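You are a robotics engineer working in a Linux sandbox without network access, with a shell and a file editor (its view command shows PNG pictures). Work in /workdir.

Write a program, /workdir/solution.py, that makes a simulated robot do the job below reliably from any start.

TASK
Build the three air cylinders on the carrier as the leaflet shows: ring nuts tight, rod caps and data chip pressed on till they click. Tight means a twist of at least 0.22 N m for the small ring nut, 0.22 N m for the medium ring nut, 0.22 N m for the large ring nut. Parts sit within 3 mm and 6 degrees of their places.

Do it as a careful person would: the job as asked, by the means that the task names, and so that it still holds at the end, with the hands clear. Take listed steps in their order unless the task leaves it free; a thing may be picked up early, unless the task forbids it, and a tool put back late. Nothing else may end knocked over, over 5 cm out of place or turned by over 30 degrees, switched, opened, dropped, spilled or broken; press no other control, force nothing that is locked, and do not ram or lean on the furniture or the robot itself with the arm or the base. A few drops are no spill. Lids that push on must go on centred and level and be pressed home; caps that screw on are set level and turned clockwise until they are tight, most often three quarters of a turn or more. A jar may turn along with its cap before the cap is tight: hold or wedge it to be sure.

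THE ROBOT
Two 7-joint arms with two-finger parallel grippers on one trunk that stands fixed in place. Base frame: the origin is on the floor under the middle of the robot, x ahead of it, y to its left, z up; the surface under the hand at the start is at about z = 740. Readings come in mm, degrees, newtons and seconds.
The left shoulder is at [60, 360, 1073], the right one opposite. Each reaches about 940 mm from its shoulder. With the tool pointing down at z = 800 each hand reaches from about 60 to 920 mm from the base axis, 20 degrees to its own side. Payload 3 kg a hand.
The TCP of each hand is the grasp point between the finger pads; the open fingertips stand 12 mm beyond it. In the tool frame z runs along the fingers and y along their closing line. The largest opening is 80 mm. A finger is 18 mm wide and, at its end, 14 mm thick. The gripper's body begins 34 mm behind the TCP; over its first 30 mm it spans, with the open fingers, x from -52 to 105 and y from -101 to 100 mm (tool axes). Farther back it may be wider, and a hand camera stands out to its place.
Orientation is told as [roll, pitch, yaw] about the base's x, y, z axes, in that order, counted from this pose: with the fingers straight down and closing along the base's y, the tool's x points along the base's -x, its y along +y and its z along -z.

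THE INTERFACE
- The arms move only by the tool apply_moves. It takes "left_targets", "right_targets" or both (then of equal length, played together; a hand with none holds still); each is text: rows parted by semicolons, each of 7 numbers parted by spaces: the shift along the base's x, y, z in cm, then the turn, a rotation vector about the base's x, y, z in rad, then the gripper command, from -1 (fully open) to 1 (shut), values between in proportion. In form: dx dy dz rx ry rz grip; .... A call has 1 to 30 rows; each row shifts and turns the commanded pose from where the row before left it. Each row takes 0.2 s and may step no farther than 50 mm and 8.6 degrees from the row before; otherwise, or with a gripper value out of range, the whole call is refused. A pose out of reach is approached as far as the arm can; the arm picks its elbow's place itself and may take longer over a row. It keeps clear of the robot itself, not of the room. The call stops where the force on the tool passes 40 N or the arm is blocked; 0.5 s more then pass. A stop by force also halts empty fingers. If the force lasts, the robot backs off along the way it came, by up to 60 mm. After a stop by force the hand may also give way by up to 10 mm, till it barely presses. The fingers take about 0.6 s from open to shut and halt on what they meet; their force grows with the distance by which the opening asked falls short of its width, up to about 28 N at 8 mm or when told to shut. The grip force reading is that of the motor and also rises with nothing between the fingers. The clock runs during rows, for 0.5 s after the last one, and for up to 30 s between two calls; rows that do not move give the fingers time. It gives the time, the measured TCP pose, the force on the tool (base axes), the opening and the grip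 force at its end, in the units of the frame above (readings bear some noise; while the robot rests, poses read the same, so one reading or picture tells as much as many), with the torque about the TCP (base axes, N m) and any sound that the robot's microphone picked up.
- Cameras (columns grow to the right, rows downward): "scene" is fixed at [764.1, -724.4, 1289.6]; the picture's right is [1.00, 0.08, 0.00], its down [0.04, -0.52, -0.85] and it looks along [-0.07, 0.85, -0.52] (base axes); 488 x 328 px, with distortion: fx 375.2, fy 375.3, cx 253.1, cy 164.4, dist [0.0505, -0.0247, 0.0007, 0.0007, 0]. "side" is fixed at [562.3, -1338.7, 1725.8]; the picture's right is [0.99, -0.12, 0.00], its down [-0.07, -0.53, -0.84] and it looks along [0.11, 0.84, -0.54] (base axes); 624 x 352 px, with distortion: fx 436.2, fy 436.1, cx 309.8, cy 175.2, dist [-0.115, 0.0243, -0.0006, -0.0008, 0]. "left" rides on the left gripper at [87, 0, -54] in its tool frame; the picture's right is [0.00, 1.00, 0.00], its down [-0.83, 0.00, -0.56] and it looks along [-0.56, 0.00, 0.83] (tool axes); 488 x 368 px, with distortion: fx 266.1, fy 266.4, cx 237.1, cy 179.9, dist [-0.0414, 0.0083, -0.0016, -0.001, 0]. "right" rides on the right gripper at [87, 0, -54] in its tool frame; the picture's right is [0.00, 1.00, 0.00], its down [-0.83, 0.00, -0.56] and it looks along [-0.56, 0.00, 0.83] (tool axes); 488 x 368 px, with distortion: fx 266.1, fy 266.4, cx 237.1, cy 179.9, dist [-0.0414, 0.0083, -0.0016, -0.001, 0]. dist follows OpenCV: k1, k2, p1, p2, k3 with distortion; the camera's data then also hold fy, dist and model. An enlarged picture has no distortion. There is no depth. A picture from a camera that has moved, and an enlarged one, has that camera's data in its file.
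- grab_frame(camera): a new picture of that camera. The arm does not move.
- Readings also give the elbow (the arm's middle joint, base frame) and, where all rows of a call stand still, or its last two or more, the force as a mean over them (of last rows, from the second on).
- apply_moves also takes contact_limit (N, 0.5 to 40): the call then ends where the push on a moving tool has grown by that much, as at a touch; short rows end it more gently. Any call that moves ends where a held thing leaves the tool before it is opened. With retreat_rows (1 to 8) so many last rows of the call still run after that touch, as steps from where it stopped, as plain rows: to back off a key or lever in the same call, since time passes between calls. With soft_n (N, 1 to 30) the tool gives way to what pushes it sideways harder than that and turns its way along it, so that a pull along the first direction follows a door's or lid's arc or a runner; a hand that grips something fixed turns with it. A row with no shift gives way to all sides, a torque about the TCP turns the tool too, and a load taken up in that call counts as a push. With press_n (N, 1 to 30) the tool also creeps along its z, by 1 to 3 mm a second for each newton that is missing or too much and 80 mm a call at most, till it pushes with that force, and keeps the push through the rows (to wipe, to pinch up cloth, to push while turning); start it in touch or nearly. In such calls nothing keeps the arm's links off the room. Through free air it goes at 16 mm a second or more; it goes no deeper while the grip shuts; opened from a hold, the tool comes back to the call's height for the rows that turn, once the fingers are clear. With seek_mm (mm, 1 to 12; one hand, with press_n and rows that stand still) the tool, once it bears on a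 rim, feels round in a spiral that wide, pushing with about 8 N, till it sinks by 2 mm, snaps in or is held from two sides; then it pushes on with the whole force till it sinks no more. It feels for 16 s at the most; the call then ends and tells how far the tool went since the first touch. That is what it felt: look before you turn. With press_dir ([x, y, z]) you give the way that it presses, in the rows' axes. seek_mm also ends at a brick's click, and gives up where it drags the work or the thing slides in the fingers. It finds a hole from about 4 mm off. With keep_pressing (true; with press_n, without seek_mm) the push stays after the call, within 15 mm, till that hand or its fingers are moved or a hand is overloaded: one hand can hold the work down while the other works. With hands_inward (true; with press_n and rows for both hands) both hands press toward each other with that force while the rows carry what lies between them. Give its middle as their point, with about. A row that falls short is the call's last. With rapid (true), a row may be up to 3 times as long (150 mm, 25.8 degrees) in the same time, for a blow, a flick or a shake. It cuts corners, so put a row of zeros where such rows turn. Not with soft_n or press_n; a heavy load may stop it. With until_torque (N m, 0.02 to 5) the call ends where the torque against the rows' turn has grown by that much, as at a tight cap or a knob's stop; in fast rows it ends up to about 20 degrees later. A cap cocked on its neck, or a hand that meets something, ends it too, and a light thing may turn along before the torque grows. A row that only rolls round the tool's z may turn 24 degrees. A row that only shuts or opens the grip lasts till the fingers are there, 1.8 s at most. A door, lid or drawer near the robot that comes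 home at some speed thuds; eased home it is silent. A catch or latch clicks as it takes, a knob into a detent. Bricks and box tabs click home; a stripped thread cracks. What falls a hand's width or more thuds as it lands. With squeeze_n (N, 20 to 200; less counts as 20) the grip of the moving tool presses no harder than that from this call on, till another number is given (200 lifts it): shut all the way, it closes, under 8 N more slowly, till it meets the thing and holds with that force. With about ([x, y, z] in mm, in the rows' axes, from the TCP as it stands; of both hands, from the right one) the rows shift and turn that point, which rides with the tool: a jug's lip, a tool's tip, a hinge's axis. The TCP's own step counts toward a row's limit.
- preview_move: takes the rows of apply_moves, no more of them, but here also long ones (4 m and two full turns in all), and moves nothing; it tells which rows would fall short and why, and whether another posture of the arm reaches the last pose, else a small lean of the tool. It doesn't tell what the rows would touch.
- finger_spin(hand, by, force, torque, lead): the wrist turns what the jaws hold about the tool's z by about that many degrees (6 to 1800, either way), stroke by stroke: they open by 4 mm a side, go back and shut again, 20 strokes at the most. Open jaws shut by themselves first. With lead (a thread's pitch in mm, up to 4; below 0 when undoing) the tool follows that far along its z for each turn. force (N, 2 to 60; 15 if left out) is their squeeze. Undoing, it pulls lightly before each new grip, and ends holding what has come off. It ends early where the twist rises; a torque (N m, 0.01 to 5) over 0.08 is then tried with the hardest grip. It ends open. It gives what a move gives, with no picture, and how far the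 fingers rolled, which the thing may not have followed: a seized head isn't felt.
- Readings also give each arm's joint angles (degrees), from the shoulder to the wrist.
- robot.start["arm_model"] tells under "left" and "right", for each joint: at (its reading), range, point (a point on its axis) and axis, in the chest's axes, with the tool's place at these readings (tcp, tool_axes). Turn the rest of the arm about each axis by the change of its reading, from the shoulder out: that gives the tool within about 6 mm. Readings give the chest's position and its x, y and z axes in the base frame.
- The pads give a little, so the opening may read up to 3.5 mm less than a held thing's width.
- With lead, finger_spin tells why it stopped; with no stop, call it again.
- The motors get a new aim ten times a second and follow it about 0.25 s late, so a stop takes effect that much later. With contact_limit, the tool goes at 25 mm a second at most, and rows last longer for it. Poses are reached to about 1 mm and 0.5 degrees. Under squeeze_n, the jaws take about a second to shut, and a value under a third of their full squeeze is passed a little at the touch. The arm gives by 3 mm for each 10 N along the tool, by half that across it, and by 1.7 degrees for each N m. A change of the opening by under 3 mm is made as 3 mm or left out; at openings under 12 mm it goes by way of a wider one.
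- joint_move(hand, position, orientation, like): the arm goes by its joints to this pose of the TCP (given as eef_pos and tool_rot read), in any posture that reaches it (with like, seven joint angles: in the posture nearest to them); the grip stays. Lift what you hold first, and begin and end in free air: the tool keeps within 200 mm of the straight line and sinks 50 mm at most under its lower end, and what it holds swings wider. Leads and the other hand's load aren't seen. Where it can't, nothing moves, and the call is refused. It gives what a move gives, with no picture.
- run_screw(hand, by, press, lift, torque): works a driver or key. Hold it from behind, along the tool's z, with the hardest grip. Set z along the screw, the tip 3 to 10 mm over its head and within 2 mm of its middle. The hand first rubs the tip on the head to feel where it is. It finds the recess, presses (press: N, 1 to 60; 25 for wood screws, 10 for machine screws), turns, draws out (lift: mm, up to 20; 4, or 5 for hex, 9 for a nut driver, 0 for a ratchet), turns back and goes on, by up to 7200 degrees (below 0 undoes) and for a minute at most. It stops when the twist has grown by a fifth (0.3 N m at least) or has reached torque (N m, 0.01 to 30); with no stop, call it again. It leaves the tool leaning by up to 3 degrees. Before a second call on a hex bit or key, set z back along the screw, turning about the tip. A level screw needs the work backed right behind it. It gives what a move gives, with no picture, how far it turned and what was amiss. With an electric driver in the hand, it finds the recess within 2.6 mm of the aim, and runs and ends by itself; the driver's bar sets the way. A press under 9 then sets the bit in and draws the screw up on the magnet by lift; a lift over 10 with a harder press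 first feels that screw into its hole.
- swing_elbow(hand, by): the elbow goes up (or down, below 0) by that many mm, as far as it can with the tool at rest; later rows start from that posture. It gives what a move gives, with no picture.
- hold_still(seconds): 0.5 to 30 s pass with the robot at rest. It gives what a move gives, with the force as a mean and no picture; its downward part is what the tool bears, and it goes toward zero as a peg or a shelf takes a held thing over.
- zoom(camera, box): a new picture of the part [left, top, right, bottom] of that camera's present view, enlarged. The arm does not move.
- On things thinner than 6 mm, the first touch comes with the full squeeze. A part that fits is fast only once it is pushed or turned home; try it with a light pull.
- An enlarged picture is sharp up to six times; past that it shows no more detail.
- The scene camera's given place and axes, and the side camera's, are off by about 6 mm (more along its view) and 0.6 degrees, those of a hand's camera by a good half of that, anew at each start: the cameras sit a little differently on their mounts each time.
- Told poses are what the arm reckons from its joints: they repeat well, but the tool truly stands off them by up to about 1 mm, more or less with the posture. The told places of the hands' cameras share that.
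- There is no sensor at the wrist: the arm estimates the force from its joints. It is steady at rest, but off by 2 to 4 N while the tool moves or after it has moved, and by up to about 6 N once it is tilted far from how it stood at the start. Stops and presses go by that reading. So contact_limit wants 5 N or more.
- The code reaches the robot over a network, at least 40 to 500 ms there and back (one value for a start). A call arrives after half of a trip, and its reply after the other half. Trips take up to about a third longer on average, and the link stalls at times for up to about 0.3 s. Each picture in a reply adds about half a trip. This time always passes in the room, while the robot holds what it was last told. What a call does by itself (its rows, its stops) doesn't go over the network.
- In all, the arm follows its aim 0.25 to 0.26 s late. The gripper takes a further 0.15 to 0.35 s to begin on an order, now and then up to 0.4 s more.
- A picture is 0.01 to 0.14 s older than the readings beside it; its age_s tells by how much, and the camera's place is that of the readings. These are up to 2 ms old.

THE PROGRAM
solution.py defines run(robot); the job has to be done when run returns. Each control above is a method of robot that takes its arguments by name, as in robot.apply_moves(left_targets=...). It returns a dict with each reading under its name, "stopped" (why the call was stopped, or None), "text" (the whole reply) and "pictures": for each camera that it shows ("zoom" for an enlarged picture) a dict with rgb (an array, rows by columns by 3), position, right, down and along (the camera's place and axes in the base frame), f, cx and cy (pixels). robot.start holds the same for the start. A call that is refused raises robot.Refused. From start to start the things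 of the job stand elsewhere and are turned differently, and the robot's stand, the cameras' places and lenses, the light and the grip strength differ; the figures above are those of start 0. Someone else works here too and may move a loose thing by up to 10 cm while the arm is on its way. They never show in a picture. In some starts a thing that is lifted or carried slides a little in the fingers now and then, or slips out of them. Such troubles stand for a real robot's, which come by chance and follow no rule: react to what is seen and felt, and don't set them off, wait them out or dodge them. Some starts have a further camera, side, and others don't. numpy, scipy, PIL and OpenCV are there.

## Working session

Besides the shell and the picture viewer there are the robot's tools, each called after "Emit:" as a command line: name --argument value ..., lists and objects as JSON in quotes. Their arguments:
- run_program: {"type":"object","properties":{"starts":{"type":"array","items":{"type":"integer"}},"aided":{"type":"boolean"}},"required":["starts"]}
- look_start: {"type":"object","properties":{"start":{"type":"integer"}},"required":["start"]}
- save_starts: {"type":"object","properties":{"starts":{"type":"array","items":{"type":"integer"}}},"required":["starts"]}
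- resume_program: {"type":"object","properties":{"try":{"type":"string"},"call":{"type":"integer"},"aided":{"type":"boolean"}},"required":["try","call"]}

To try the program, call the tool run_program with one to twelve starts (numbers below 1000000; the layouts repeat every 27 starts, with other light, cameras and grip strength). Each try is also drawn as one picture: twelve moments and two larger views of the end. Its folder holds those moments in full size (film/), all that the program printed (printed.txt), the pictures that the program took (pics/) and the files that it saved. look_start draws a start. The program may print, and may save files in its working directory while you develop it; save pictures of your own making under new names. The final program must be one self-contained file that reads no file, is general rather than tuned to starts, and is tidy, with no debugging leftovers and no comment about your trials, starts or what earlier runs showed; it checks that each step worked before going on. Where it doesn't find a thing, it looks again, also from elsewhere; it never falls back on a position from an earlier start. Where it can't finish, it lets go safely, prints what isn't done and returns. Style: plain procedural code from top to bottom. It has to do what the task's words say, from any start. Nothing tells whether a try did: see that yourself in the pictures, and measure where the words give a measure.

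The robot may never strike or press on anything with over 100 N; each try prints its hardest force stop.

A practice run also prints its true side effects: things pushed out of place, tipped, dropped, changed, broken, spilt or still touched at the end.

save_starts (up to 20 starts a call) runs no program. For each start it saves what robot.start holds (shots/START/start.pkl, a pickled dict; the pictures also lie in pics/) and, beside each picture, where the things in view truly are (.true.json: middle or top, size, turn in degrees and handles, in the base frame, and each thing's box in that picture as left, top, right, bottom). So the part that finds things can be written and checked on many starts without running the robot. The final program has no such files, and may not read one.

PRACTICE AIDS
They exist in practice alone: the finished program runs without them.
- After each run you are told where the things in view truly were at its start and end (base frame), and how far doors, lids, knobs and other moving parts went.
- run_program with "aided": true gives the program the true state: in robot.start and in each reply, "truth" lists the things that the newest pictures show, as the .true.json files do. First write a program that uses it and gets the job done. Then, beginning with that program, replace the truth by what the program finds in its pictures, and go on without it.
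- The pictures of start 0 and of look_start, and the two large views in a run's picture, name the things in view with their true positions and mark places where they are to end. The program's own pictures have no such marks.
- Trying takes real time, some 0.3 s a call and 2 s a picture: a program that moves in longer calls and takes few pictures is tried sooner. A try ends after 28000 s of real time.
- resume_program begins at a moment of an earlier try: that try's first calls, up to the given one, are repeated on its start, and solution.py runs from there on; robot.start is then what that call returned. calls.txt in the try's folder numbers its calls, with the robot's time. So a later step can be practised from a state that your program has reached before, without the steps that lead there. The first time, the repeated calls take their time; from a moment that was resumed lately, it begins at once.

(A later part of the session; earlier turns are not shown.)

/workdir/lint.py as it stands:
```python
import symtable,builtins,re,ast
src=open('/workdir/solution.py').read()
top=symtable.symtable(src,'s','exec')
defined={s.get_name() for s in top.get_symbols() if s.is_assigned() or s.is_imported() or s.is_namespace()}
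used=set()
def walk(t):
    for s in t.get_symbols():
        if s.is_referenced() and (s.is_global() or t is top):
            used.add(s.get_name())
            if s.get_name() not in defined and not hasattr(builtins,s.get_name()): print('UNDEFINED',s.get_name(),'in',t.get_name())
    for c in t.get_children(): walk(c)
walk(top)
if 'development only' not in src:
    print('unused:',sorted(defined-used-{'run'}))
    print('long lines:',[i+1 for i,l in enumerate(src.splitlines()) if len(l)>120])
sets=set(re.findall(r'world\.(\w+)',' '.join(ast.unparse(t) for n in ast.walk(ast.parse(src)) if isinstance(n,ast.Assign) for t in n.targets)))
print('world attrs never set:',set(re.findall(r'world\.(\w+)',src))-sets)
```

Emit:
run_program --starts '[29,30,31,32,33,34,35,36,37,38,39,40]' --aided true

```text
start 29: the program ran to its end; ended at 1139 s after 590 calls; force stops 0; side effects: none; picture: runs/036_start29/film.png
truly, at the start (base frame, mm): small barrel middle [828.0, 378.0, 771.0], turned -71.0 degrees; small piston middle [583.0, 5.0, 788.0], turned -107.0 degrees; small spring middle [691.0, 492.0, 757.0], turned -100.0 degrees; small guide bush middle [627.0, 417.0, 751.0], turned -83.0 degrees; medium barrel middle [815.0, -77.0, 771.0], turned -108.0 degrees; medium piston middle [717.0, 324.0, 788.0], turned -83.0 degrees; medium spring middle [622.0, -157.0, 757.0], turned -77.0 degrees; medium guide bush middle [763.0, 444.0, 751.0], turned -95.0 degrees; large barrel middle [740.0, -70.0, 771.0], turned -87.0 degrees; large piston middle [643.0, 291.0, 788.0], turned -93.0 degrees; large spring middle [592.0, -70.0, 757.0], turned -75.0 degrees; large guide bush middle [911.0, 370.0, 751.0], turned -113.0 degrees; small ring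 nut middle [814.0, -184.0, 748.0], turned -84.0 degrees; small rod cap middle [722.0, -138.0, 748.0], turned -101.0 degrees; medium ring nut middle [650.0, 571.0, 748.0], turned -101.0 degrees; medium rod cap middle [705.0, -187.0, 748.0], turned -96.0 degrees
truly, at the end (base frame, mm): small barrel middle [766.0, 242.0, 783.0], turned -91.0 degrees; small piston middle [766.0, 242.0, 810.0], turned -77.0 degrees; small spring middle [767.0, 242.0, 791.0], turned -114.0 degrees; small guide bush middle [766.0, 242.0, 819.0], turned -92.0 degrees; medium barrel middle [766.0, 160.0, 783.0], turned -1.0 degrees; medium piston middle [766.0, 160.0, 810.0], turned -77.0 degrees; medium spring middle [766.0, 161.0, 791.0], turned -38.0 degrees; medium guide bush middle [766.0, 160.0, 819.0], turned -105.0 degrees; large barrel middle [766.0, 68.0, 783.0], turned -91.0 degrees; large piston middle [766.0, 68.0, 810.0], turned -90.0 degrees; large spring middle [766.0, 68.0, 791.0], turned -39.0 degrees; large guide bush middle [766.0, 69.0, 819.0], turned -119.0 degrees; small ring nut middle [766.0, 242.0, 813.0], turned -33.0 degrees; small rod cap middle [766.0, 242.0, 858.0], turned -70.0 degrees; medium ring nut middle [766.0, 160.0, 813.0], turned -140.0 degrees; medium rod cap middle [766.0, 160.0, 858.0], turned -49.0 degrees
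the three cylinders are built
cpu 68

start 30: the program ran to its end; ended at 1223 s after 619 calls; force stops 0; side effects: none; picture: runs/036_start30/film.png
truly, at the start (base frame, mm): small barrel middle [893.0, 348.0, 771.0], turned -68.0 degrees; small piston middle [580.0, -14.0, 788.0], turned -92.0 degrees; small spring middle [766.0, 493.0, 757.0], turned -99.0 degrees; small guide bush middle [647.0, 449.0, 751.0], turned -97.0 degrees; medium barrel middle [803.0, -49.0, 771.0], turned -88.0 degrees; medium piston middle [647.0, 358.0, 788.0], turned -76.0 degrees; medium spring middle [673.0, -173.0, 757.0], turned -114.0 degrees; medium guide bush middle [711.0, 462.0, 751.0], turned -114.0 degrees; large barrel middle [715.0, -38.0, 771.0], turned -84.0 degrees; large piston middle [727.0, 376.0, 788.0], turned -90.0 degrees; large spring middle [570.0, -73.0, 757.0], turned -127.0 degrees; large guide bush middle [860.0, 427.0, 751.0], turned -90.0 degrees; small ring nut middle [795.0, -116.0, 748.0], turned -79.0 degrees; small rod cap middle [561.0, -161.0, 748.0], turned -120.0 degrees; medium ring nut middle [648.0, 588.0, 748.0], turned -67.0 degrees; medium rod cap middle [830.0, -269.0, 748.0], turned -55.0 degrees
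truly, at the end (base frame, mm): small barrel middle [766.0, 242.0, 783.0], turned 179.0 degrees; small piston middle [766.0, 242.0, 810.0], turned -57.0 degrees; small spring middle [765.0, 242.0, 791.0], turned -113.0 degrees; small guide bush middle [766.0, 242.0, 819.0], turned -109.0 degrees; medium barrel middle [766.0, 160.0, 783.0], turned -1.0 degrees; medium piston middle [766.0, 160.0, 810.0], turned -79.0 degrees; medium spring middle [766.0, 160.0, 791.0], turned -72.0 degrees; medium guide bush middle [766.0, 160.0, 819.0], turned -134.0 degrees; large barrel middle [766.0, 68.0, 783.0], turned -91.0 degrees; large piston middle [766.0, 68.0, 810.0], turned -94.0 degrees; large spring middle [766.0, 67.0, 791.0], turned -89.0 degrees; large guide bush middle [766.0, 68.0, 819.0], turned -101.0 degrees; small ring nut middle [766.0, 242.0, 813.0], turned -55.0 degrees; small rod cap middle [766.0, 242.0, 858.0], turned -77.0 degrees; medium ring nut middle [766.0, 160.0, 813.0], turned -113.0 degrees; medium rod cap middle [766.0, 160.0, 858.0], turned -20.0 degrees
the medium guide bush slipped out of the fingers; looking for it
!!! LOST medium guide bush [711.31 461.64 755.51] [324] t=524.1 [711.8 461.6 779.1  11.3   0.1] F=[-1.7, 0.3, -1.2] M=[-0.11, -0.21, -0.19] j=[-1, 44, -8, 100, 9, 37, -3]
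the medium ring nut slipped out of the fingers; looking for it
!!! LOST medium ring nut [635.89 487.55 767.02] [445] t=787.9 [635.5 487.3 789.2  17.9   0.2] F=[-1.3, -1.1, 0.5] M=[0.04, -0.12, -0.12] j=[-4, 34, -8, 118, 8, 29, 0] w=0
the three cylinders are built
cpu 85

start 31: the program ran to its end; ended at 1201 s after 571 calls; force stops 0; side effects: none; picture: runs/036_start31/film.png
truly, at the start (base frame, mm): small barrel middle [921.0, 365.0, 771.0], turned -116.0 degrees; small piston middle [693.0, -94.0, 788.0], turned -62.0 degrees; small spring middle [745.0, 587.0, 757.0], turned -116.0 degrees; small guide bush middle [568.0, 415.0, 751.0], turned -60.0 degrees; medium barrel middle [762.0, -52.0, 771.0], turned -116.0 degrees; medium piston middle [652.0, 319.0, 788.0], turned -73.0 degrees; medium spring middle [639.0, -111.0, 757.0], turned -84.0 degrees; medium guide bush middle [697.0, 425.0, 751.0], turned -65.0 degrees; large barrel middle [641.0, 48.0, 771.0], turned -89.0 degrees; large piston middle [714.0, 347.0, 788.0], turned -72.0 degrees; large spring middle [587.0, -83.0, 757.0], turned -123.0 degrees; large guide bush middle [809.0, 443.0, 751.0], turned -105.0 degrees; small ring nut middle [796.0, -125.0, 748.0], turned -107.0 degrees; small rod cap middle [599.0, -267.0, 748.0], turned -55.0 degrees; medium ring nut middle [559.0, 528.0, 748.0], turned -105.0 degrees; medium rod cap middle [843.0, -244.0, 748.0], turned -76.0 degrees
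truly, at the end (base frame, mm): small barrel middle [766.0, 242.0, 783.0], turned -91.0 degrees; small piston middle [766.0, 242.0, 810.0], turned -30.0 degrees; small spring middle [766.0, 242.0, 791.0], turned -138.0 degrees; small guide bush middle [766.0, 242.0, 819.0], turned -71.0 degrees; medium barrel middle [766.0, 160.0, 783.0], turned -91.0 degrees; medium piston middle [766.0, 160.0, 810.0], turned -72.0 degrees; medium spring middle [766.0, 160.0, 791.0], turned -47.0 degrees; medium guide bush middle [766.0, 160.0, 819.0], turned -75.0 degrees; large barrel middle [766.0, 68.0, 783.0], turned -91.0 degrees; large piston middle [766.0, 68.0, 810.0], turned -66.0 degrees; large spring middle [764.0, 68.0, 791.0], turned -86.0 degrees; large guide bush middle [766.0, 68.0, 819.0], turned -114.0 degrees; small ring nut middle [766.0, 242.0, 813.0], turned -84.0 degrees; small rod cap middle [766.0, 242.0, 858.0], turned -1.0 degrees; medium ring nut middle [766.0, 160.0, 813.0], turned -146.0 degrees; medium rod cap middle [766.0, 160.0, 858.0], turned -23.0 degrees
the three cylinders are built
cpu 70

start 32: the program ran to its end; ended at 1212 s after 570 calls; force stops 0; side effects: none; picture: runs/036_start32/film.png
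truly, at the start (base frame, mm): small barrel middle [794.0, 376.0, 771.0], turned -62.0 degrees; small piston middle [572.0, -44.0, 788.0], turned -82.0 degrees; small spring middle [650.0, 547.0, 757.0], turned -107.0 degrees; small guide bush middle [610.0, 401.0, 751.0], turned -118.0 degrees; medium barrel middle [768.0, -74.0, 771.0], turned -136.0 degrees; medium piston middle [586.0, 339.0, 788.0], turned -82.0 degrees; medium spring middle [700.0, -157.0, 757.0], turned -108.0 degrees; medium guide bush middle [715.0, 469.0, 751.0], turned -108.0 degrees; large barrel middle [686.0, -84.0, 771.0], turned -64.0 degrees; large piston middle [696.0, 379.0, 788.0], turned -128.0 degrees; large spring middle [554.0, -158.0, 757.0], turned -94.0 degrees; large guide bush middle [830.0, 445.0, 751.0], turned -112.0 degrees; small ring nut middle [878.0, -47.0, 748.0], turned -58.0 degrees; small rod cap middle [630.0, -216.0, 748.0], turned -67.0 degrees; medium ring nut middle [574.0, 527.0, 748.0], turned -104.0 degrees; medium rod cap middle [747.0, -154.0, 748.0], turned -102.0 degrees
truly, at the end (base frame, mm): small barrel middle [766.0, 242.0, 783.0], turned -91.0 degrees; small piston middle [766.0, 242.0, 810.0], turned -47.0 degrees; small spring middle [767.0, 243.0, 791.0], turned -129.0 degrees; small guide bush middle [766.0, 242.0, 819.0], turned -126.0 degrees; medium barrel middle [766.0, 160.0, 783.0], turned -91.0 degrees; medium piston middle [766.0, 160.0, 810.0], turned -83.0 degrees; medium spring middle [766.0, 160.0, 791.0], turned -74.0 degrees; medium guide bush middle [766.0, 160.0, 819.0], turned -158.0 degrees; large barrel middle [766.0, 68.0, 783.0], turned -1.0 degrees; large piston middle [766.0, 68.0, 810.0], turned -133.0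 degrees; large spring middle [766.0, 68.0, 791.0], turned -51.0 degrees; large guide bush middle [767.0, 68.0, 819.0], turned -122.0 degrees; small ring nut middle [766.0, 242.0, 813.0], turned -74.0 degrees; small rod cap middle [766.0, 242.0, 858.0], turned -16.0 degrees; medium ring nut middle [766.0, 160.0, 813.0], turned -151.0 degrees; medium rod cap middle [766.0, 160.0, 858.0], turned -58.0 degrees
!! [327] moved small ring nut [704. -60. 748.] -> [ 696. -153.  748.] {'size': [42.0, 42.0, 16.0], 'yaw': -92.0, 'tilt': 0, 'foot_top_z': [740.0, 756.0]}
the small ring nut is not where it was; looking for it
!!! LOST small ring nut [703.71 -59.41 740.83] [328] t=565.8 [703.3 -59.7 787.9 -60.8  -0.1] F=[0.3, 0.3, -2.1] M=[-0.04, -0.02, 0.1] j=[28, 63, 9, 62, -10, 56, -24] w=57
the medium ring nut sits askew in the fingers; taking it afresh
the three cylinders are built
cpu 69

start 33: the program ran to its end; ended at 1257 s after 533 calls; force stops 1, the hardest at 40 N; side effects: none; picture: runs/036_start33/film.png
truly, at the start (base frame, mm): small barrel middle [814.0, 356.0, 771.0], turned -118.0 degrees; small piston middle [551.0, -28.0, 788.0], turned -89.0 degrees; small spring middle [688.0, 504.0, 757.0], turned -62.0 degrees; small guide bush middle [698.0, 438.0, 751.0], turned -115.0 degrees; medium barrel middle [821.0, -37.0, 771.0], turned -76.0 degrees; medium piston middle [651.0, 302.0, 788.0], turned -116.0 degrees; medium spring middle [780.0, -186.0, 757.0], turned -104.0 degrees; medium guide bush middle [654.0, 365.0, 751.0], turned -70.0 degrees; large barrel middle [726.0, -72.0, 771.0], turned -51.0 degrees; large piston middle [739.0, 366.0, 788.0], turned -79.0 degrees; large spring middle [602.0, -161.0, 757.0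], turned -90.0 degrees; large guide bush middle [797.0, 473.0, 751.0], turned -70.0 degrees; small ring nut middle [861.0, -104.0, 748.0], turned -79.0 degrees; small rod cap middle [555.0, -160.0, 748.0], turned -82.0 degrees; medium ring nut middle [621.0, 481.0, 748.0], turned -51.0 degrees; medium rod cap middle [894.0, -219.0, 748.0], turned -58.0 degrees
truly, at the end (base frame, mm): small barrel middle [766.0, 242.0, 783.0], turned 179.0 degrees; small piston middle [767.0, 242.0, 810.0], turned -55.0 degrees; small spring middle [768.0, 243.0, 791.0], turned -87.0 degrees; small guide bush middle [766.0, 242.0, 819.0], turned -135.0 degrees; medium barrel middle [766.0, 160.0, 783.0], turned -91.0 degrees; medium piston middle [766.0, 160.0, 810.0], turned -114.0 degrees; medium spring middle [765.0, 160.0, 791.0], turned -58.0 degrees; medium guide bush middle [766.0, 160.0, 819.0], turned -74.0 degrees; large barrel middle [766.0, 68.0, 783.0], turned -1.0 degrees; large piston middle [766.0, 68.0, 810.0], turned -68.0 degrees; large spring middle [766.0, 67.0, 791.0], turned -64.0 degrees; large guide bush middle [766.0, 68.0, 819.0], turned -82.0 degrees; small ring nut middle [766.0, 242.0, 813.0], turned -60.0 degrees; small rod cap middle [767.0, 242.0, 858.0], turned -39.0 degrees; medium ring nut middle [766.0, 160.0, 813.0], turned -93.0 degrees; large ring nut middle [766.0, 68.0, 813.0], turned -64.0 degrees
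the three cylinders are built
cpu 61

start 34: the program ran to its end; ended at 1071 s after 529 calls; force stops 1, the hardest at 40 N; side effects: none; picture: runs/036_start34/film.png
truly, at the start (base frame, mm): small barrel middle [803.0, 373.0, 771.0], turned -98.0 degrees; small piston middle [642.0, 23.0, 788.0], turned -58.0 degrees; small spring middle [642.0, 428.0, 757.0], turned -70.0 degrees; small guide bush middle [623.0, 374.0, 751.0], turned -84.0 degrees; medium barrel middle [838.0, -85.0, 771.0], turned -92.0 degrees; medium piston middle [554.0, 237.0, 788.0], turned -68.0 degrees; medium spring middle [753.0, -30.0, 757.0], turned -122.0 degrees; medium guide bush middle [738.0, 454.0, 751.0], turned -78.0 degrees; large barrel middle [685.0, -50.0, 771.0], turned -78.0 degrees; large piston middle [734.0, 364.0, 788.0], turned -122.0 degrees; large spring middle [620.0, -186.0, 757.0], turned -66.0 degrees; large guide bush middle [812.0, 458.0, 751.0], turned -116.0 degrees; small ring nut middle [772.0, -137.0, 748.0], turned -109.0 degrees; small rod cap middle [574.0, -156.0, 748.0], turned -104.0 degrees; medium ring nut middle [621.0, 563.0, 748.0], turned -52.0 degrees; medium rod cap middle [802.0, -218.0, 748.0], turned -103.0 degrees
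truly, at the end (base frame, mm): small barrel middle [766.0, 242.0, 783.0], turned -91.0 degrees; small piston middle [766.0, 242.0, 810.0], turned -31.0 degrees; small spring middle [765.0, 242.0, 791.0], turned -109.0 degrees; small guide bush middle [766.0, 242.0, 819.0], turned -93.0 degrees; medium barrel middle [766.0, 160.0, 783.0], turned -90.0 degrees; medium piston middle [766.0, 160.0, 810.0], turned -59.0 degrees; medium spring middle [766.0, 160.0, 791.0], turned -68.0 degrees; medium guide bush middle [766.0, 160.0, 819.0], turned -90.0 degrees; large barrel middle [766.0, 68.0, 783.0], turned -91.0 degrees; large piston middle [766.0, 68.0, 810.0], turned -112.0 degrees; large spring middle [767.0, 69.0, 791.0], turned -25.0 degrees; large guide bush middle [766.0, 68.0, 819.0], turned -127.0 degrees; small ring nut middle [766.0, 242.0, 813.0], turned -96.0 degrees; small rod cap middle [766.0, 242.0, 858.0], turned -63.0 degrees; medium ring nut middle [766.0, 160.0, 813.0], turned -97.0 degrees; medium rod cap middle [766.0, 160.0, 858.0], turned -55.0 degrees
the three cylinders are built
cpu 61

start 35: the program ran to its end; ended at 1244 s after 624 calls; force stops 0; side effects: none; picture: runs/036_start35/film.png
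truly, at the start (base frame, mm): small barrel middle [783.0, 367.0, 771.0], turned -83.0 degrees; small piston middle [627.0, 59.0, 788.0], turned -53.0 degrees; small spring middle [681.0, 564.0, 757.0], turned -80.0 degrees; small guide bush middle [700.0, 486.0, 751.0], turned -96.0 degrees; medium barrel middle [826.0, -82.0, 771.0], turned -83.0 degrees; medium piston middle [647.0, 356.0, 788.0], turned -76.0 degrees; medium spring middle [755.0, -73.0, 757.0], turned -73.0 degrees; medium guide bush middle [719.0, 425.0, 751.0], turned -83.0 degrees; large barrel middle [682.0, -49.0, 771.0], turned -56.0 degrees; large piston middle [724.0, 353.0, 788.0], turned -100.0 degrees; large spring middle [612.0, -153.0, 757.0], turned -99.0 degrees; large guide bush middle [813.0, 434.0, 751.0], turned -92.0 degrees; small ring nut middle [789.0, -162.0, 748.0], turned -54.0 degrees; small rod cap middle [557.0, -261.0, 748.0], turned -74.0 degrees; medium ring nut middle [593.0, 562.0, 748.0], turned -51.0 degrees; medium rod cap middle [876.0, -239.0, 748.0], turned -122.0 degrees
truly, at the end (base frame, mm): small barrel middle [766.0, 242.0, 783.0], turned -91.0 degrees; small piston middle [766.0, 242.0, 810.0], turned -27.0 degrees; small spring middle [766.0, 241.0, 791.0], turned -102.0 degrees; small guide bush middle [766.0, 242.0, 819.0], turned -58.0 degrees; medium barrel middle [766.0, 160.0, 783.0], turned -1.0 degrees; medium piston middle [766.0, 160.0, 810.0], turned -81.0 degrees; medium spring middle [766.0, 160.0, 791.0], turned -14.0 degrees; medium guide bush middle [766.0, 160.0, 819.0], turned -93.0 degrees; large barrel middle [766.0, 68.0, 783.0], turned -1.0 degrees; large piston middle [766.0, 68.0, 810.0], turned -87.0 degrees;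 large spring middle [765.0, 67.0, 791.0], turned -58.0 degrees; large guide bush middle [766.0, 68.0, 819.0], turned -101.0 degrees; small ring nut middle [766.0, 242.0, 813.0], turned -33.0 degrees; small rod cap middle [766.0, 242.0, 858.0], turned -24.0 degrees; medium ring nut middle [766.0, 160.0, 813.0], turned -96.0 degrees; medium rod cap middle [766.0, 160.0, 858.0], turned -62.0 degrees
the medium spring is not where it was; looking for it
!!! LOST medium spring [691.94 -75.06 739.77] [246] t=398.4 [691.1 -76.  800.1 -31.9   0. ] F=[-0.3, 2.0, 0.1] M=[-0.13, -0.02, 0.15] j=[28, 61, 11, 64, -11, 56, 8] w=35.
the large ring nut slipped out of the fingers; looking for it
!!! LOST large ring nut [625.23 -81.13 766.83] [502] t=963.8 [626.  -81.5 787.8 -26.4   0.1] F=[0.7, 0.7, 0.2] M=[0.08, 0.17, 0.19] j=[31, 52, 9, 83, -10, 46, 17] w=0.0 g
the three cylinders are built
cpu 82

start 36: the program ran to its end; ended at 1267 s after 524 calls; force stops 0; side effects: none; picture: runs/036_start36/film.png
truly, at the start (base frame, mm): small barrel middle [855.0, 377.0, 771.0], turned -107.0 degrees; small piston middle [629.0, 12.0, 788.0], turned -59.0 degrees; small spring middle [631.0, 464.0, 757.0], turned -57.0 degrees; small guide bush middle [701.0, 484.0, 751.0], turned -57.0 degrees; medium barrel middle [780.0, -70.0, 771.0], turned -92.0 degrees; medium piston middle [620.0, 374.0, 788.0], turned -116.0 degrees; medium spring middle [616.0, -41.0, 757.0], turned -115.0 degrees; medium guide bush middle [777.0, 467.0, 751.0], turned -105.0 degrees; large barrel middle [684.0, -52.0, 771.0], turned -102.0 degrees; large piston middle [582.0, 303.0, 788.0], turned -59.0 degrees; large spring middle [643.0, -159.0, 757.0], turned -115.0 degrees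; large guide bush middle [734.0, 378.0, 751.0], turned -85.0 degrees; small ring nut middle [886.0, -146.0, 748.0], turned -65.0 degrees; small rod cap middle [701.0, -132.0, 748.0], turned -124.0 degrees; medium ring nut middle [627.0, 570.0, 748.0], turned -75.0 degrees; medium rod cap middle [695.0, -173.0, 748.0], turned -66.0 degrees
truly, at the end (base frame, mm): small barrel middle [766.0, 242.0, 783.0], turned -91.0 degrees; small piston middle [766.0, 242.0, 810.0], turned -31.0 degrees; small spring middle [766.0, 242.0, 791.0], turned -72.0 degrees; small guide bush middle [766.0, 242.0, 819.0], turned -72.0 degrees; medium barrel middle [766.0, 160.0, 783.0], turned -91.0 degrees; medium piston middle [766.0, 160.0, 810.0], turned -120.0 degrees; medium spring middle [766.0, 160.0, 791.0], turned -81.0 degrees; medium guide bush middle [766.0, 160.0, 819.0], turned -116.0 degrees; large barrel middle [766.0, 68.0, 783.0], turned -91.0 degrees; large piston middle [766.0, 68.0, 810.0], turned -56.0 degrees; large spring middle [767.0, 67.0, 791.0], turned -91.0 degrees; large guide bush middle [766.0, 68.0, 819.0], turned -67.0 degrees; small ring nut middle [766.0, 242.0, 813.0], turned -72.0 degrees; small rod cap middle [766.0, 242.0, 858.0], turned -104.0 degrees; medium ring nut middle [766.0, 160.0, 813.0], turned -118.0 degrees; medium rod cap middle [766.0, 160.0, 858.0], turned -22.0 degrees
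the three cylinders are built
cpu 60

start 37: the program ran to its end; ended at 1281 s after 573 calls; force stops 0; side effects: none; picture: runs/036_start37/film.png
truly, at the start (base frame, mm): small barrel middle [784.0, 334.0, 771.0], turned -105.0 degrees; small piston middle [645.0, 49.0, 788.0], turned -69.0 degrees; small spring middle [799.0, 580.0, 757.0], turned -66.0 degrees; small guide bush middle [561.0, 391.0, 751.0], turned -87.0 degrees; medium barrel middle [804.0, -62.0, 771.0], turned -110.0 degrees; medium piston middle [561.0, 305.0, 788.0], turned -103.0 degrees; medium spring middle [809.0, -189.0, 757.0], turned -84.0 degrees; medium guide bush middle [724.0, 450.0, 751.0], turned -105.0 degrees; large barrel middle [730.0, -95.0, 771.0], turned -82.0 degrees; large piston middle [725.0, 337.0, 788.0], turned -85.0 degrees; large spring middle [546.0, -136.0, 757.0], turned -86.0 degrees; large guide bush middle [808.0, 436.0, 751.0], turned -81.0 degrees; small ring nut middle [905.0, -140.0, 748.0], turned -103.0 degrees; small rod cap middle [641.0, -159.0, 748.0], turned -54.0 degrees; medium ring nut middle [603.0, 540.0, 748.0], turned -109.0 degrees; medium rod cap middle [839.0, -275.0, 748.0], turned -75.0 degrees
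truly, at the end (base frame, mm): small barrel middle [766.0, 242.0, 783.0], turned -91.0 degrees; small piston middle [766.0, 242.0, 810.0], turned -43.0 degrees; small spring middle [767.0, 242.0, 791.0], turned -84.0 degrees; small guide bush middle [766.0, 241.0, 819.0], turned -93.0 degrees; medium barrel middle [766.0, 160.0, 783.0], turned -91.0 degrees; medium piston middle [766.0, 160.0, 810.0], turned -98.0 degrees; medium spring middle [766.0, 160.0, 791.0], turned -37.0 degrees; medium guide bush middle [766.0, 160.0, 819.0], turned -115.0 degrees; large barrel middle [766.0, 68.0, 783.0], turned -91.0 degrees; large piston middle [766.0, 68.0, 810.0], turned -79.0 degrees; large spring middle [766.0, 68.0, 791.0], turned -43.0 degrees; large guide bush middle [767.0, 68.0, 819.0], turned -89.0 degrees; small ring nut middle [766.0, 242.0, 813.0], turned -46.0 degrees; small rod cap middle [766.0, 242.0, 858.0], turned -13.0 degrees; medium ring nut middle [766.0, 160.0, 813.0], turned -157.0 degrees; medium rod cap middle [766.0, 160.0, 858.0], turned -39.0 degrees
the medium ring nut sits askew in the fingers; taking it afresh
the three cylinders are built
cpu 66

start 38: the program ran to its end; ended at 1313 s after 562 calls; force stops 0; side effects: none; picture: runs/036_start38/film.png
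truly, at the start (base frame, mm): small barrel middle [772.0, 342.0, 771.0], turned -108.0 degrees; small piston middle [714.0, -63.0, 788.0], turned -90.0 degrees; small spring middle [620.0, 485.0, 757.0], turned -70.0 degrees; small guide bush middle [634.0, 377.0, 751.0], turned -75.0 degrees; medium barrel middle [898.0, 63.0, 771.0], turned -75.0 degrees; medium piston middle [652.0, 316.0, 788.0], turned -94.0 degrees; medium spring middle [582.0, -24.0, 757.0], turned -94.0 degrees; medium guide bush middle [698.0, 459.0, 751.0], turned -58.0 degrees; large barrel middle [627.0, 34.0, 771.0], turned -109.0 degrees; large piston middle [706.0, 387.0, 788.0], turned -77.0 degrees; large spring middle [632.0, -70.0, 757.0], turned -104.0 degrees; large guide bush middle [881.0, 408.0, 751.0], turned -121.0 degrees; small ring nut middle [827.0, -159.0, 748.0], turned -112.0 degrees; small rod cap middle [646.0, -172.0, 748.0], turned -116.0 degrees; medium ring nut middle [740.0, 595.0, 748.0], turned -105.0 degrees; medium rod cap middle [885.0, -260.0, 748.0], turned -113.0 degrees
truly, at the end (base frame, mm): small barrel middle [766.0, 242.0, 783.0], turned -91.0 degrees; small piston middle [766.0, 242.0, 810.0], turned -60.0 degrees; small spring middle [766.0, 242.0, 791.0], turned -85.0 degrees; small guide bush middle [766.0, 242.0, 819.0], turned -81.0 degrees; medium barrel middle [766.0, 160.0, 783.0], turned -1.0 degrees; medium piston middle [766.0, 160.0, 810.0], turned -76.0 degrees; medium spring middle [765.0, 160.0, 791.0], turned -62.0 degrees; medium guide bush middle [766.0, 160.0, 819.0], turned -71.0 degrees; large barrel middle [766.0, 68.0, 783.0], turned -91.0 degrees; large piston middle [766.0, 68.0, 810.0], turned -83.0 degrees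; large spring middle [766.0, 67.0, 791.0], turned -71.0 degrees; large guide bush middle [766.0, 68.0, 819.0], turned -130.0 degrees; small ring nut middle [766.0, 242.0, 813.0], turned -83.0 degrees; small rod cap middle [766.0, 242.0, 858.0], turned -77.0 degrees; medium ring nut middle [766.0, 160.0, 813.0], turned -143.0 degrees; medium rod cap middle [766.0, 160.0, 858.0], turned -61.0 degrees
!! [134] moved medium barrel [898.  63. 771.] -> [897. 122. 771.] {'size': [42.0, 42.0, 62.0], 'yaw': -76.0, 'tilt': 0, 'foot_top_z': [740.0, 802.0]}
the medium barrel is not where it was; looking for it
!!! LOST medium barrel [898.32  62.54 739.47] [135] t=251.5 [891.1  64.6 829.5 -17.1  31.5] F=[0.1, -0.2, 1.4] M=[-0.15, 0.17, 0.16] j=[15, 74, 9, 47, -16, 29, 10] w=56.0
the three cylinders are built
cpu 103

start 39: the program ran to its end; ended at 1227 s after 666 calls; force stops 0; side effects: none; picture: runs/036_start39/film.png
truly, at the start (base frame, mm): small barrel middle [822.0, 388.0, 771.0], turned -62.0 degrees; small piston middle [642.0, 32.0, 788.0], turned -99.0 degrees; small spring middle [666.0, 518.0, 757.0], turned -57.0 degrees; small guide bush middle [655.0, 430.0, 751.0], turned -125.0 degrees; medium barrel middle [838.0, -38.0, 771.0], turned -77.0 degrees; medium piston middle [591.0, 275.0, 788.0], turned -118.0 degrees; medium spring middle [637.0, -94.0, 757.0], turned -72.0 degrees; medium guide bush middle [750.0, 463.0, 751.0], turned -83.0 degrees; large barrel middle [702.0, -77.0, 771.0], turned -104.0 degrees; large piston middle [662.0, 306.0, 788.0], turned -56.0 degrees; large spring middle [616.0, -181.0, 757.0], turned -69.0 degrees; large guide bush middle [847.0, 465.0, 751.0], turned -127.0 degrees; small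 ring nut middle [773.0, -109.0, 748.0], turned -75.0 degrees; small rod cap middle [726.0, -173.0, 748.0], turned -70.0 degrees; medium ring nut middle [606.0, 521.0, 748.0], turned -103.0 degrees; medium rod cap middle [846.0, -271.0, 748.0], turned -54.0 degrees
truly, at the end (base frame, mm): small barrel middle [766.0, 242.0, 783.0], turned -91.0 degrees; small piston middle [766.0, 242.0, 810.0], turned -74.0 degrees; small spring middle [767.0, 241.0, 791.0], turned -68.0 degrees; small guide bush middle [767.0, 242.0, 819.0], turned -135.0 degrees; medium barrel middle [766.0, 160.0, 783.0], turned -91.0 degrees; medium piston middle [766.0, 160.0, 810.0], turned -112.0 degrees; medium spring middle [766.0, 159.0, 791.0], turned -37.0 degrees; medium guide bush middle [767.0, 160.0, 819.0], turned -96.0 degrees; large barrel middle [766.0, 68.0, 783.0], turned -91.0 degrees; large piston middle [766.0, 68.0, 810.0], turned -55.0 degrees; large spring middle [766.0, 68.0, 791.0], turned -28.0 degrees; large guide bush middle [766.0, 68.0, 819.0], turned -135.0 degrees; small ring nut middle [766.0, 242.0, 813.0], turned -50.0 degrees; small rod cap middle [766.0, 242.0, 858.0], turned -40.0 degrees; medium ring nut middle [766.0, 160.0, 813.0], turned 176.0 degrees; medium rod cap middle [766.0, 160.0, 858.0], turned -17.0 degrees
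!!! LOST medium ring nut [615.47  67.32 766.48] [429] t=712.1 [ 470.   500.  1019.6    0.     0.1] F=[-0.4, -0.4, 0.6] M=[0.15, -0.1, 0.13] j=[-2, -17, -17, 144, -6, 52, 
!!! LOST medium ring nut [618.63  77.22 752.23] [452] t=761.1 [ 470.   499.9 1020.3    0.     0.1] F=[-1.1, -0.6, 0.5] M=[0.11, -0.08, 0.13] j=[-3, -17, -15, 144, -6, 52,
the small rod cap slipped out of the fingers; looking for it
!!! LOST small rod cap [698.6  153.55 827.09] [570] t=1082.1 [696.9 153.8 843.7  -8.7   0.2] F=[-1.9, -1.0, 0.4] M=[0.3, -0.2, 0.23] j=[21, 38, -3, 99, 3, 43, 8] w=0.0 gf
the three cylinders are built
cpu 93

start 40: the program ran to its end; ended at 1079 s after 558 calls; force stops 0; side effects: none; picture: runs/036_start40/film.png
truly, at the start (base frame, mm): small barrel middle [875.0, 377.0, 771.0], turned -76.0 degrees; small piston middle [739.0, -37.0, 788.0], turned -82.0 degrees; small spring middle [742.0, 560.0, 757.0], turned -54.0 degrees; small guide bush middle [647.0, 373.0, 751.0], turned -109.0 degrees; medium barrel middle [761.0, -91.0, 771.0], turned -90.0 degrees; medium piston middle [570.0, 313.0, 788.0], turned -112.0 degrees; medium spring middle [790.0, -163.0, 757.0], turned -97.0 degrees; medium guide bush middle [697.0, 481.0, 751.0], turned -64.0 degrees; large barrel middle [630.0, 6.0, 771.0], turned -63.0 degrees; large piston middle [752.0, 341.0, 788.0], turned -95.0 degrees; large spring middle [625.0, -78.0, 757.0], turned -94.0 degrees; large guide bush middle [831.0, 452.0, 751.0], turned -54.0 degrees; small ring nut middle [863.0, -49.0, 748.0], turned -91.0 degrees; small rod cap middle [557.0, -192.0, 748.0], turned -59.0 degrees; medium ring nut middle [631.0, 590.0, 748.0], turned -81.0 degrees; medium rod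 cap middle [844.0, -273.0, 748.0], turned -102.0 degrees
truly, at the end (base frame, mm): small barrel middle [766.0, 242.0, 783.0], turned -91.0 degrees; small piston middle [767.0, 242.0, 810.0], turned -55.0 degrees; small spring middle [766.0, 242.0, 791.0], turned -74.0 degrees; small guide bush middle [766.0, 242.0, 819.0], turned -113.0 degrees; medium barrel middle [766.0, 160.0, 783.0], turned -91.0 degrees; medium piston middle [766.0, 160.0, 810.0], turned -110.0 degrees; medium spring middle [766.0, 160.0, 791.0], turned -52.0 degrees; medium guide bush middle [766.0, 160.0, 819.0], turned -78.0 degrees; large barrel middle [766.0, 68.0, 783.0], turned -1.0 degrees; large piston middle [766.0, 68.0, 810.0], turned -66.0 degrees; large spring middle [766.0, 67.0, 791.0], turned -53.0 degrees; large guide bush middle [766.0, 68.0, 819.0], turned -63.0 degrees; small ring nut middle [766.0, 242.0, 813.0], turned -90.0 degrees; small rod cap middle [767.0, 242.0, 858.0], turned -14.0 degrees; medium ring nut middle [766.0, 160.0, 813.0], turned -129.0 degrees; medium rod cap middle [766.0, 160.0, 858.0], turned -46.0 degrees
the large ring nut is not where it was; looking for it
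!!! LOST large ring nut [ 720.92 -230.45  740.49] [411] t=782.7 [ 470.4  499.6 1020.4   -0.1    0.1] F=[0.8, 1.9, -0.5] M=[-0.21, 0.08, 0.08] j=[-2, -17, -17, 144, -6, 52
the large ring nut is not where it was; looking for it
!!! LOST large ring nut [ 721.33 -231.41  740.49] [421] t=795.6 [ 470.1  499.7 1020.5   -0.1    0.1] F=[-0.8, 1.2, -1.2] M=[-0.13, -0.06, 0.05] j=[-2, -17, -17, 144, -6, 
the three cylinders are built
cpu 71
```

```bash
cd /workdir && ls runs | tail -15 && wc -l src/*.py && cat mk.sh && for s in 33 34; do echo == $s; grep -n -i -E "stopped|force stop|crack" runs/036_start$s/log.txt | head -40; done
```

```text
033_start20
034_start26
035_start18
036_start29
036_start30
036_start31
036_start32
036_start33
036_start34
036_start35
036_start36
036_start37
036_start38
036_start39
036_start40
  244 src/10_head.py
  362 src/20_vision.py
   94 src/30_motion.py
  241 src/40_plan.py
   70 src/45_calib.py
  242 src/47_survey.py
  268 src/50_handle.py
  228 src/60_build.py
   57 src/90_run.py
 1806 total
#!/bin/bash
cd /workdir; cat src/*.py "$@" > solution.py; python3 -m py_compile solution.py && wc -l solution.py
python3 lint.py
== 33
10:!  [65] stopped in row 7 (left hand): the force on the tool changed by as much as was asked; the commanded pose now li []
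11:LOW 5.1 [ 0.37  0.3  16.08] [65] t=109.3 [720.8 202.  775.1  -0.2  -0.1] F=[1.1, -0.7, 2.9] M=[0.04, 0.15, 0.07] j=[10, 47, 3, 94, -4, 39, 16] w=16.7 gf=35.6 stopped in row 7 (left hand): touch
205:!  [338] stopped in row 1 (right hand): the force on the tool passed its limit at 40 N (the readings are from after the []
220:SPIN (1254,) [359] t=769.7 [765.1 242.3 827.6 -78.8   0.5] F=[2.0, -1.6, 1.7] M=[0.04, 0.23, -0.04] j=[-2, 48, 14, 85, -13, 49, -63] w=62.4 gf=0.0 stops so far: 1, the hardest at 40 N | fingers rolled: 1158.0 | strokes: 10 | stopped: it turns too hard, or the strokes slip, at about 0.73 N m
239:SPIN (1254,) [397] t=926.0 [765.3 159.7 829.1 -77.6  -0.3] F=[0.3, -0.8, 0.7] M=[0.0, -0.03, -0.03] j=[7, 51, 12, 79, -12, 52, -56] w=71.5 gf=0.1 stops so far: 1, the hardest at 40 N | fingers rolled: 1156.0 | strokes: 10 | stopped: it turns too hard, or the strokes slip, at about 0.72 N m
== 34
15:!  [66] stopped in row 6 (left hand): the force on the tool changed by as much as was asked; the commanded pose now li []
16:LOW 5.6 [ 0.08  0.53 16.59] [66] t=87.6 [722.5 202.4 779.   -1.3   0.2] F=[-0.7, 0.1, 1.0] M=[-0.2, -0.2, -0.14] j=[12, 46, 2, 94, -3, 39, 14] w=16.6 gf=40.0 stopped in row 6 (left hand): touch
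20:!  [71] stopped in row 7 (left hand): the force on the tool changed by as much as was asked; the commanded pose now li []
21:LOW 5.6 [ 0.33 -0.07 16.62] [71] t=94.5 [722.9 201.8 779.   -0.8  -0.1] F=[-0.8, 0.3, 0.6] M=[-0.06, 0.15, 0.13] j=[11, 47, 2, 94, -2, 40, 14] w=16.6 gf=39.8 stopped in row 7 (left hand): touch
25:!  [76] stopped in row 8 (left hand): the force on the tool changed by as much as was asked; the commanded pose now li []
26:LOW 5.0 [-0.63  0.03 16.01] [76] t=101.6 [721.9 201.9 778.4  -1.3  -0. ] F=[-1.1, 0.2, 1.1] M=[-0.14, 0.16, -0.05] j=[11, 46, 2, 94, -2, 39, 14] w=16.6 gf=40.2 stopped in row 8 (left hand): touch
27:!  [78] stopped in row 8 (left hand): the force on the tool passed its limit at 40 N (the readings are from after the  ['heard: snap']
42:!  [95] stopped in row 7 (left hand): the force on the tool changed by as much as was asked; the commanded pose now li []
43:LOW 6.8 [-0.47  0.04 17.96] [95] t=128.5 [767.3 240.9 816.  -18.8  -0.2] F=[0.1, -0.2, 2.0] M=[-0.06, 0.07, -0.08] j=[6, 48, 5, 84, -5, 48, -7] w=31.7 gf=39.9 stops so far: 1, the hardest at 40 N | stopped in row 7 (left hand): touch
47:!  [101] stopped in row 6 (left hand): the force on the tool changed by as much as was asked; the commanded pose now li []
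48:LOW 7.4 [-0.34 -0.29 18.62] [101] t=136.2 [768.2 240.2 816.6 -18.2  -0. ] F=[-1.0, 0.7, -0.2] M=[-0.03, -0.15, -0.02] j=[6, 48, 5, 84, -5, 48, -6] w=31.5 gf=40.7 stops so far: 1, the hardest at 40 N | stopped in row 6 (left hand): touch
52:!  [106] stopped in row 8 (left hand): the force on the tool changed by as much as was asked; the commanded pose now li []
53:LOW 8.6 [ 1.48  0.11 19.77] [106] t=143.2 [768.7  241.1  817.7  -17.79   2.  ] F=[-0.1, 0.9, -0.2] M=[-0.28, -0.05, -0.06] j=[6, 48, 5, 86, -5, 45, -6] w=31.5 gf=39.9 stops so far: 1, the hardest at 40 N | stopped in row 8 (left hand): touch
54:!  [107] stopped in row 4 (left hand): it sank and bears again, or is held from two sides; the commanded pose is now th []
236:SPIN (1254,) [352] t=639.5 [765.2 241.8 826.8 -19.6  -0. ] F=[-0.9, 0.3, 0.9] M=[-0.18, -0.19, -0.02] j=[7, 47, 3, 85, -2, 48, -9] w=62.1 gf=0.1 stops so far: 1, the hardest at 40 N | fingers rolled: 1099.0 | strokes: 9 | stopped: it turns too hard, or the strokes slip, at about 0.83 N m
```

```bash
cd /workdir && cat src/60_build.py
```

```text
# ---------------------------------------------------------------- fitting the parts

# Heights of a part's foot over the table: where it passes a rod's tip or a rim, and where it sits.
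GATES = {"data chip": [18], "barrel": [20], "piston": [74], "spring": [118], "guide bush": [118, 74],
         "ring nut": [118, 77], "rod cap": [118]}
SEAT = {"data chip": 12, "barrel": 12, "piston": 22, "spring": 34, "guide bush": 68, "ring nut": 65, "rod cap": 109}
# How low the fingers take each part, and by how much it may stop short of that.
DEPTH = {"data chip": (11, 5.5), "barrel": (11.2, 2.8), "piston": (21.2, 2.8), "spring": (56, 2.5),
         "guide bush": (67.2, 2.8), "ring nut": (67.6, 4.5), "rod cap": (108, 5.5)}
THREAD_START, THREAD_PITCH, OVER_RODS = 69.6, 1.5, 86.7
# The twist (N m) that a nut is turned to, and the least that is accepted at each further go.
FIRM_TWIST, ENOUGH_TWIST = .38, (.3, .3, .3, .27, .27, .24, .24)


def part_of(kind, size):
    return next(part for part in world.parts if (part.kind, part.size) == (kind, size))


def place_of(part, height):
    """A point at that height on the axis along which the part goes in."""
    if part.kind in ("data chip", "barrel"):
        return on_carrier(SOCKET if part.kind == "data chip" else POCKETS[part.size], height)
    base = part_of("barrel" if part.kind in ("piston", "ring nut") else "piston", part.size)
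    return np.array([*base.pos[:2], world.table + height])


def fitting_pose(part, height):
    """The left hand's pose that has the part on its axis, with its foot at that height."""
    yaw = bearing(world.carrier.axes[:, 0])
    if part.foot:
        yaw = wrap(yaw - bearing((TOOL_DOWN @ part.grip[1])[:, 0]) + 10, 90) - 10
    return pose_for(part.grip, place_of(part, height), yaw)


def foot_of(part):
    """Where the held part's foot is, counted from the table under its place."""
    return carried(pose_of("left"), part.grip)[0] - place_of(part, 0)


def line_up(part):
    """Brings the held part over its place."""
    first = GATES[part.kind][0]
    travel("left", fitting_pose(part, first + 12))
    if not check_grip("left", part) or abs(fitting_pose(part, first)[4]) > 5:
        raise Stuck(f"the {part.name} sits askew in the fingers")
    move("left", fitting_pose(part, first + 5), step=4)


def centre(part, gate, nudge):
    """Takes out what the arm has strayed from the part's axis, just above that height."""
    for height in (gate + 3.5, gate + 2.5):
        error = np.array([*nudge, height]) - foot_of(part)
        if np.linalg.norm(error[:2]) > .55:
            move("left", aim_of("left") + np.array([*(error * [.8, .8, 1]), 0, 0]), contact_limit=9)


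def lower(part, height):
    """Lowers the held part's foot to that height. Gives by how much it has stopped short."""
    start, way = aim_of("left"), foot_of(part)[2] - height
    poses = leg(start, raised(start, -min(way, 10.0)), 2.5)
    if way > 10:
        poses += leg(poses[-1], raised(start, -way), 5)
    send("left", poses + poses[-1:], contact_limit=9)
    return foot_of(part)[2] - height


def insert(part):
    """Lowers the held part into its place; where it sticks, lifts it, looks and aims anew."""
    gates, (depth, slack), nudge = GATES[part.kind], DEPTH[part.kind], np.zeros(2)
    for attempt in range(4):
        line_up(part)
        for gate, goal in zip(gates, [g + 5 for g in gates[1:]] + [depth]):
            centre(part, gate, nudge)
            if lower(part, goal) > slack:
                break
        if attempt > 1 and foot_of(part)[2] > depth + slack and part.kind != "ring nut":
            send("left", [aim_of("left")] * 4, press_n=9, seek_mm=4)
            lower(part, depth)
        if foot_of(part)[2] < depth + slack:
            return
        nudge = -.7 * unit(foot_of(part)[:2] - nudge) if attempt else nudge
        move("left", raised(aim_of("left"), gates[0] + 12 - foot_of(part)[2]), step=8)
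    raise Stuck(f"the {part.name} does not go in")


def settle(part, height):
    part.pos, part.axes, part.fitted = place_of(part, height), world.carrier.axes, True


def height_of(part):
    """Looks at a part on its axis. Gives its foot's height, or None if it is not seen there."""
    pos, axes, support = fit_part(part, [close_up("left", part, 6)], (.5, .5, 2, .01, .01, .01))
    return pos[2] - world.table if support > .45 else None


def over_place(part, height):
    """The left hand's upright pose on the part's axis, with the TCP at that height."""
    return np.array([*place_of(part, height), bearing(world.carrier.axes[:, 0]), 0])


def clicked():
    return any("snap" in sound or "click" in sound for sound in world.heard)


def press(*forces):
    """Presses down, harder each time, until it clicks; then eases off."""
    for force in forces:
        send("left", [aim_of("left")] * 8, press_n=force)
        if clicked():
            break
    send("left", [raised(aim_of("left"), .25 * force)] * 2)


def press_home(part):
    """Presses a part on till it clicks: in the fingers, and failing that with the shut fingertips on its top."""
    if world.held["left"] is not None:
        if not clicked():
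            press(15, 22)
        let_go("left", part, 22)
    if not clicked():
        top = SEAT[part.kind] + part.height + 12.2
        check_fitted(part, 4.5)
        travel("left", over_place(part, top + 10))
        set_fingers("left", 0)
        move("left", over_place(part, top), step=2.5, contact_limit=8)
        press(22, 30, 30)
        move("left", over_place(part, top + 15), step=8)
        set_fingers("left", part.span + 10)
    if not clicked():
        raise Trouble(f"the {part.name} does not click on")


def straddle(part, height):
    """Sets the open fingers round the nut at that height, coming round the way that tightens it."""
    pose = over_place(part, max(height + part.hold, OVER_RODS))
    world.held["left"] = None
    set_fingers("left", part.span + 10)
    move("left", raised(aim_of("left"), 5), pose + [0, 0, 5, 12, 0])
    move("left", pose, step=3, contact_limit=8)


def spin(by, **options):
    """Turns the nut with light fingers while the hand sinks along. Gives whether the nut resisted."""
    lead = np.clip((pose_of("left")[2] - world.table - OVER_RODS) / 3, .5, THREAD_PITCH) * np.sign(by)
    take_reply("left", world.robot.finger_spin(hand="left", by=by, force=15, lead=float(lead), **options), True)
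    world.held["left"], world.opening["left"] = None, opening_of("left")
    world.yaw["left"] = bearing(world.aim["left"][0] - SHOULDER["left"]) + reading("left", "joint angles")[6]
    return "twist" in (world.reply["stopped"] or "")


def wrench(part):
    """Turns the nut on in small steps with the full grip. Gives the greatest twist that it bore."""
    idle = peak = reading("left", "moment")[2]
    set_fingers("left", 0)
    for _ in range(26):
        send("left", [aim_of("left") - [0, 0, 0, 1.5, 0]])
        peak = max(peak, reading("left", "moment")[2])
        if peak > idle + FIRM_TWIST:
            break
    set_fingers("left", part.span + 10)
    return peak - max(idle, reading("left", "moment")[2])


def tighten(part):
    """Runs the nut down to its seat and turns it until it bears well over the twist that is asked for."""
    seat, height = SEAT[part.kind], THREAD_START
    for enough in ENOUGH_TWIST:
        if world.held["left"] is None or abs(pose_of("left")[4]) > 1.5 or pose_of("left")[2] < world.table + 88:
            straddle(part, height)
        resisted = spin(min(round(360 * max(height - seat, .5) / THREAD_PITCH) + 150, 1500))
        settle(part, seat + 1)
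        height = height_of(part)
        if height is None:
            raise Lost(part, "is not on its thread")
        if height < seat + 2.5:
            straddle(part, seat)
            if wrench(part) > enough:
                return let_go("left", part, 22)
        elif resisted:
            spin(-360, torque=.5)
    raise Trouble(f"the {part.name} does not get tight")


def check_fitted(part, within=2.5):
    """Looks whether a released part sits in its place, if need be from other sides."""
    seat, first = SEAT[part.kind], aim_of("left")
    for swing in (0, 40, -40):
        if swing:
            travel("left", np.array([*first[:2], world.table + 150, swing, 0]))
        settle(part, seat)
        height = height_of(part)
        if height is not None and abs(height - seat) < within:
            spot_part("left", part, .8)
            return
    raise Lost(part, "does not sit in its place")


def check_dropped(part):
    """Looks that a released spring has left the fingers and sunk into its barrel."""
    for height in (DEPTH[part.kind][0], foot_of(part)[2]):
        settle(part, height)
        if height_of(part) is not None:
            raise Lost(part, "has not sunk into its barrel")
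    settle(part, SEAT[part.kind])


def fit_in(part):
    """Takes a part from the table and fits it."""
    fetch(part)
    world.heard = []
    try:
        insert(part)
    except Lost:
        if apart(part.pos, place_of(part, 0)) > 3 or part.pos[2] > world.table + GATES[part.kind][0]:
            raise
        set_fingers("left", part.span + 10)
    if part.kind == "ring nut":
        tighten(part)
    elif part.kind in ("data chip", "rod cap"):
        press_home(part)
    else:
        let_go("left", part, 40 if part.kind == "spring" else 22)
    if part.kind == "spring":
        check_dropped(part)
    else:
        check_fitted(part)
```

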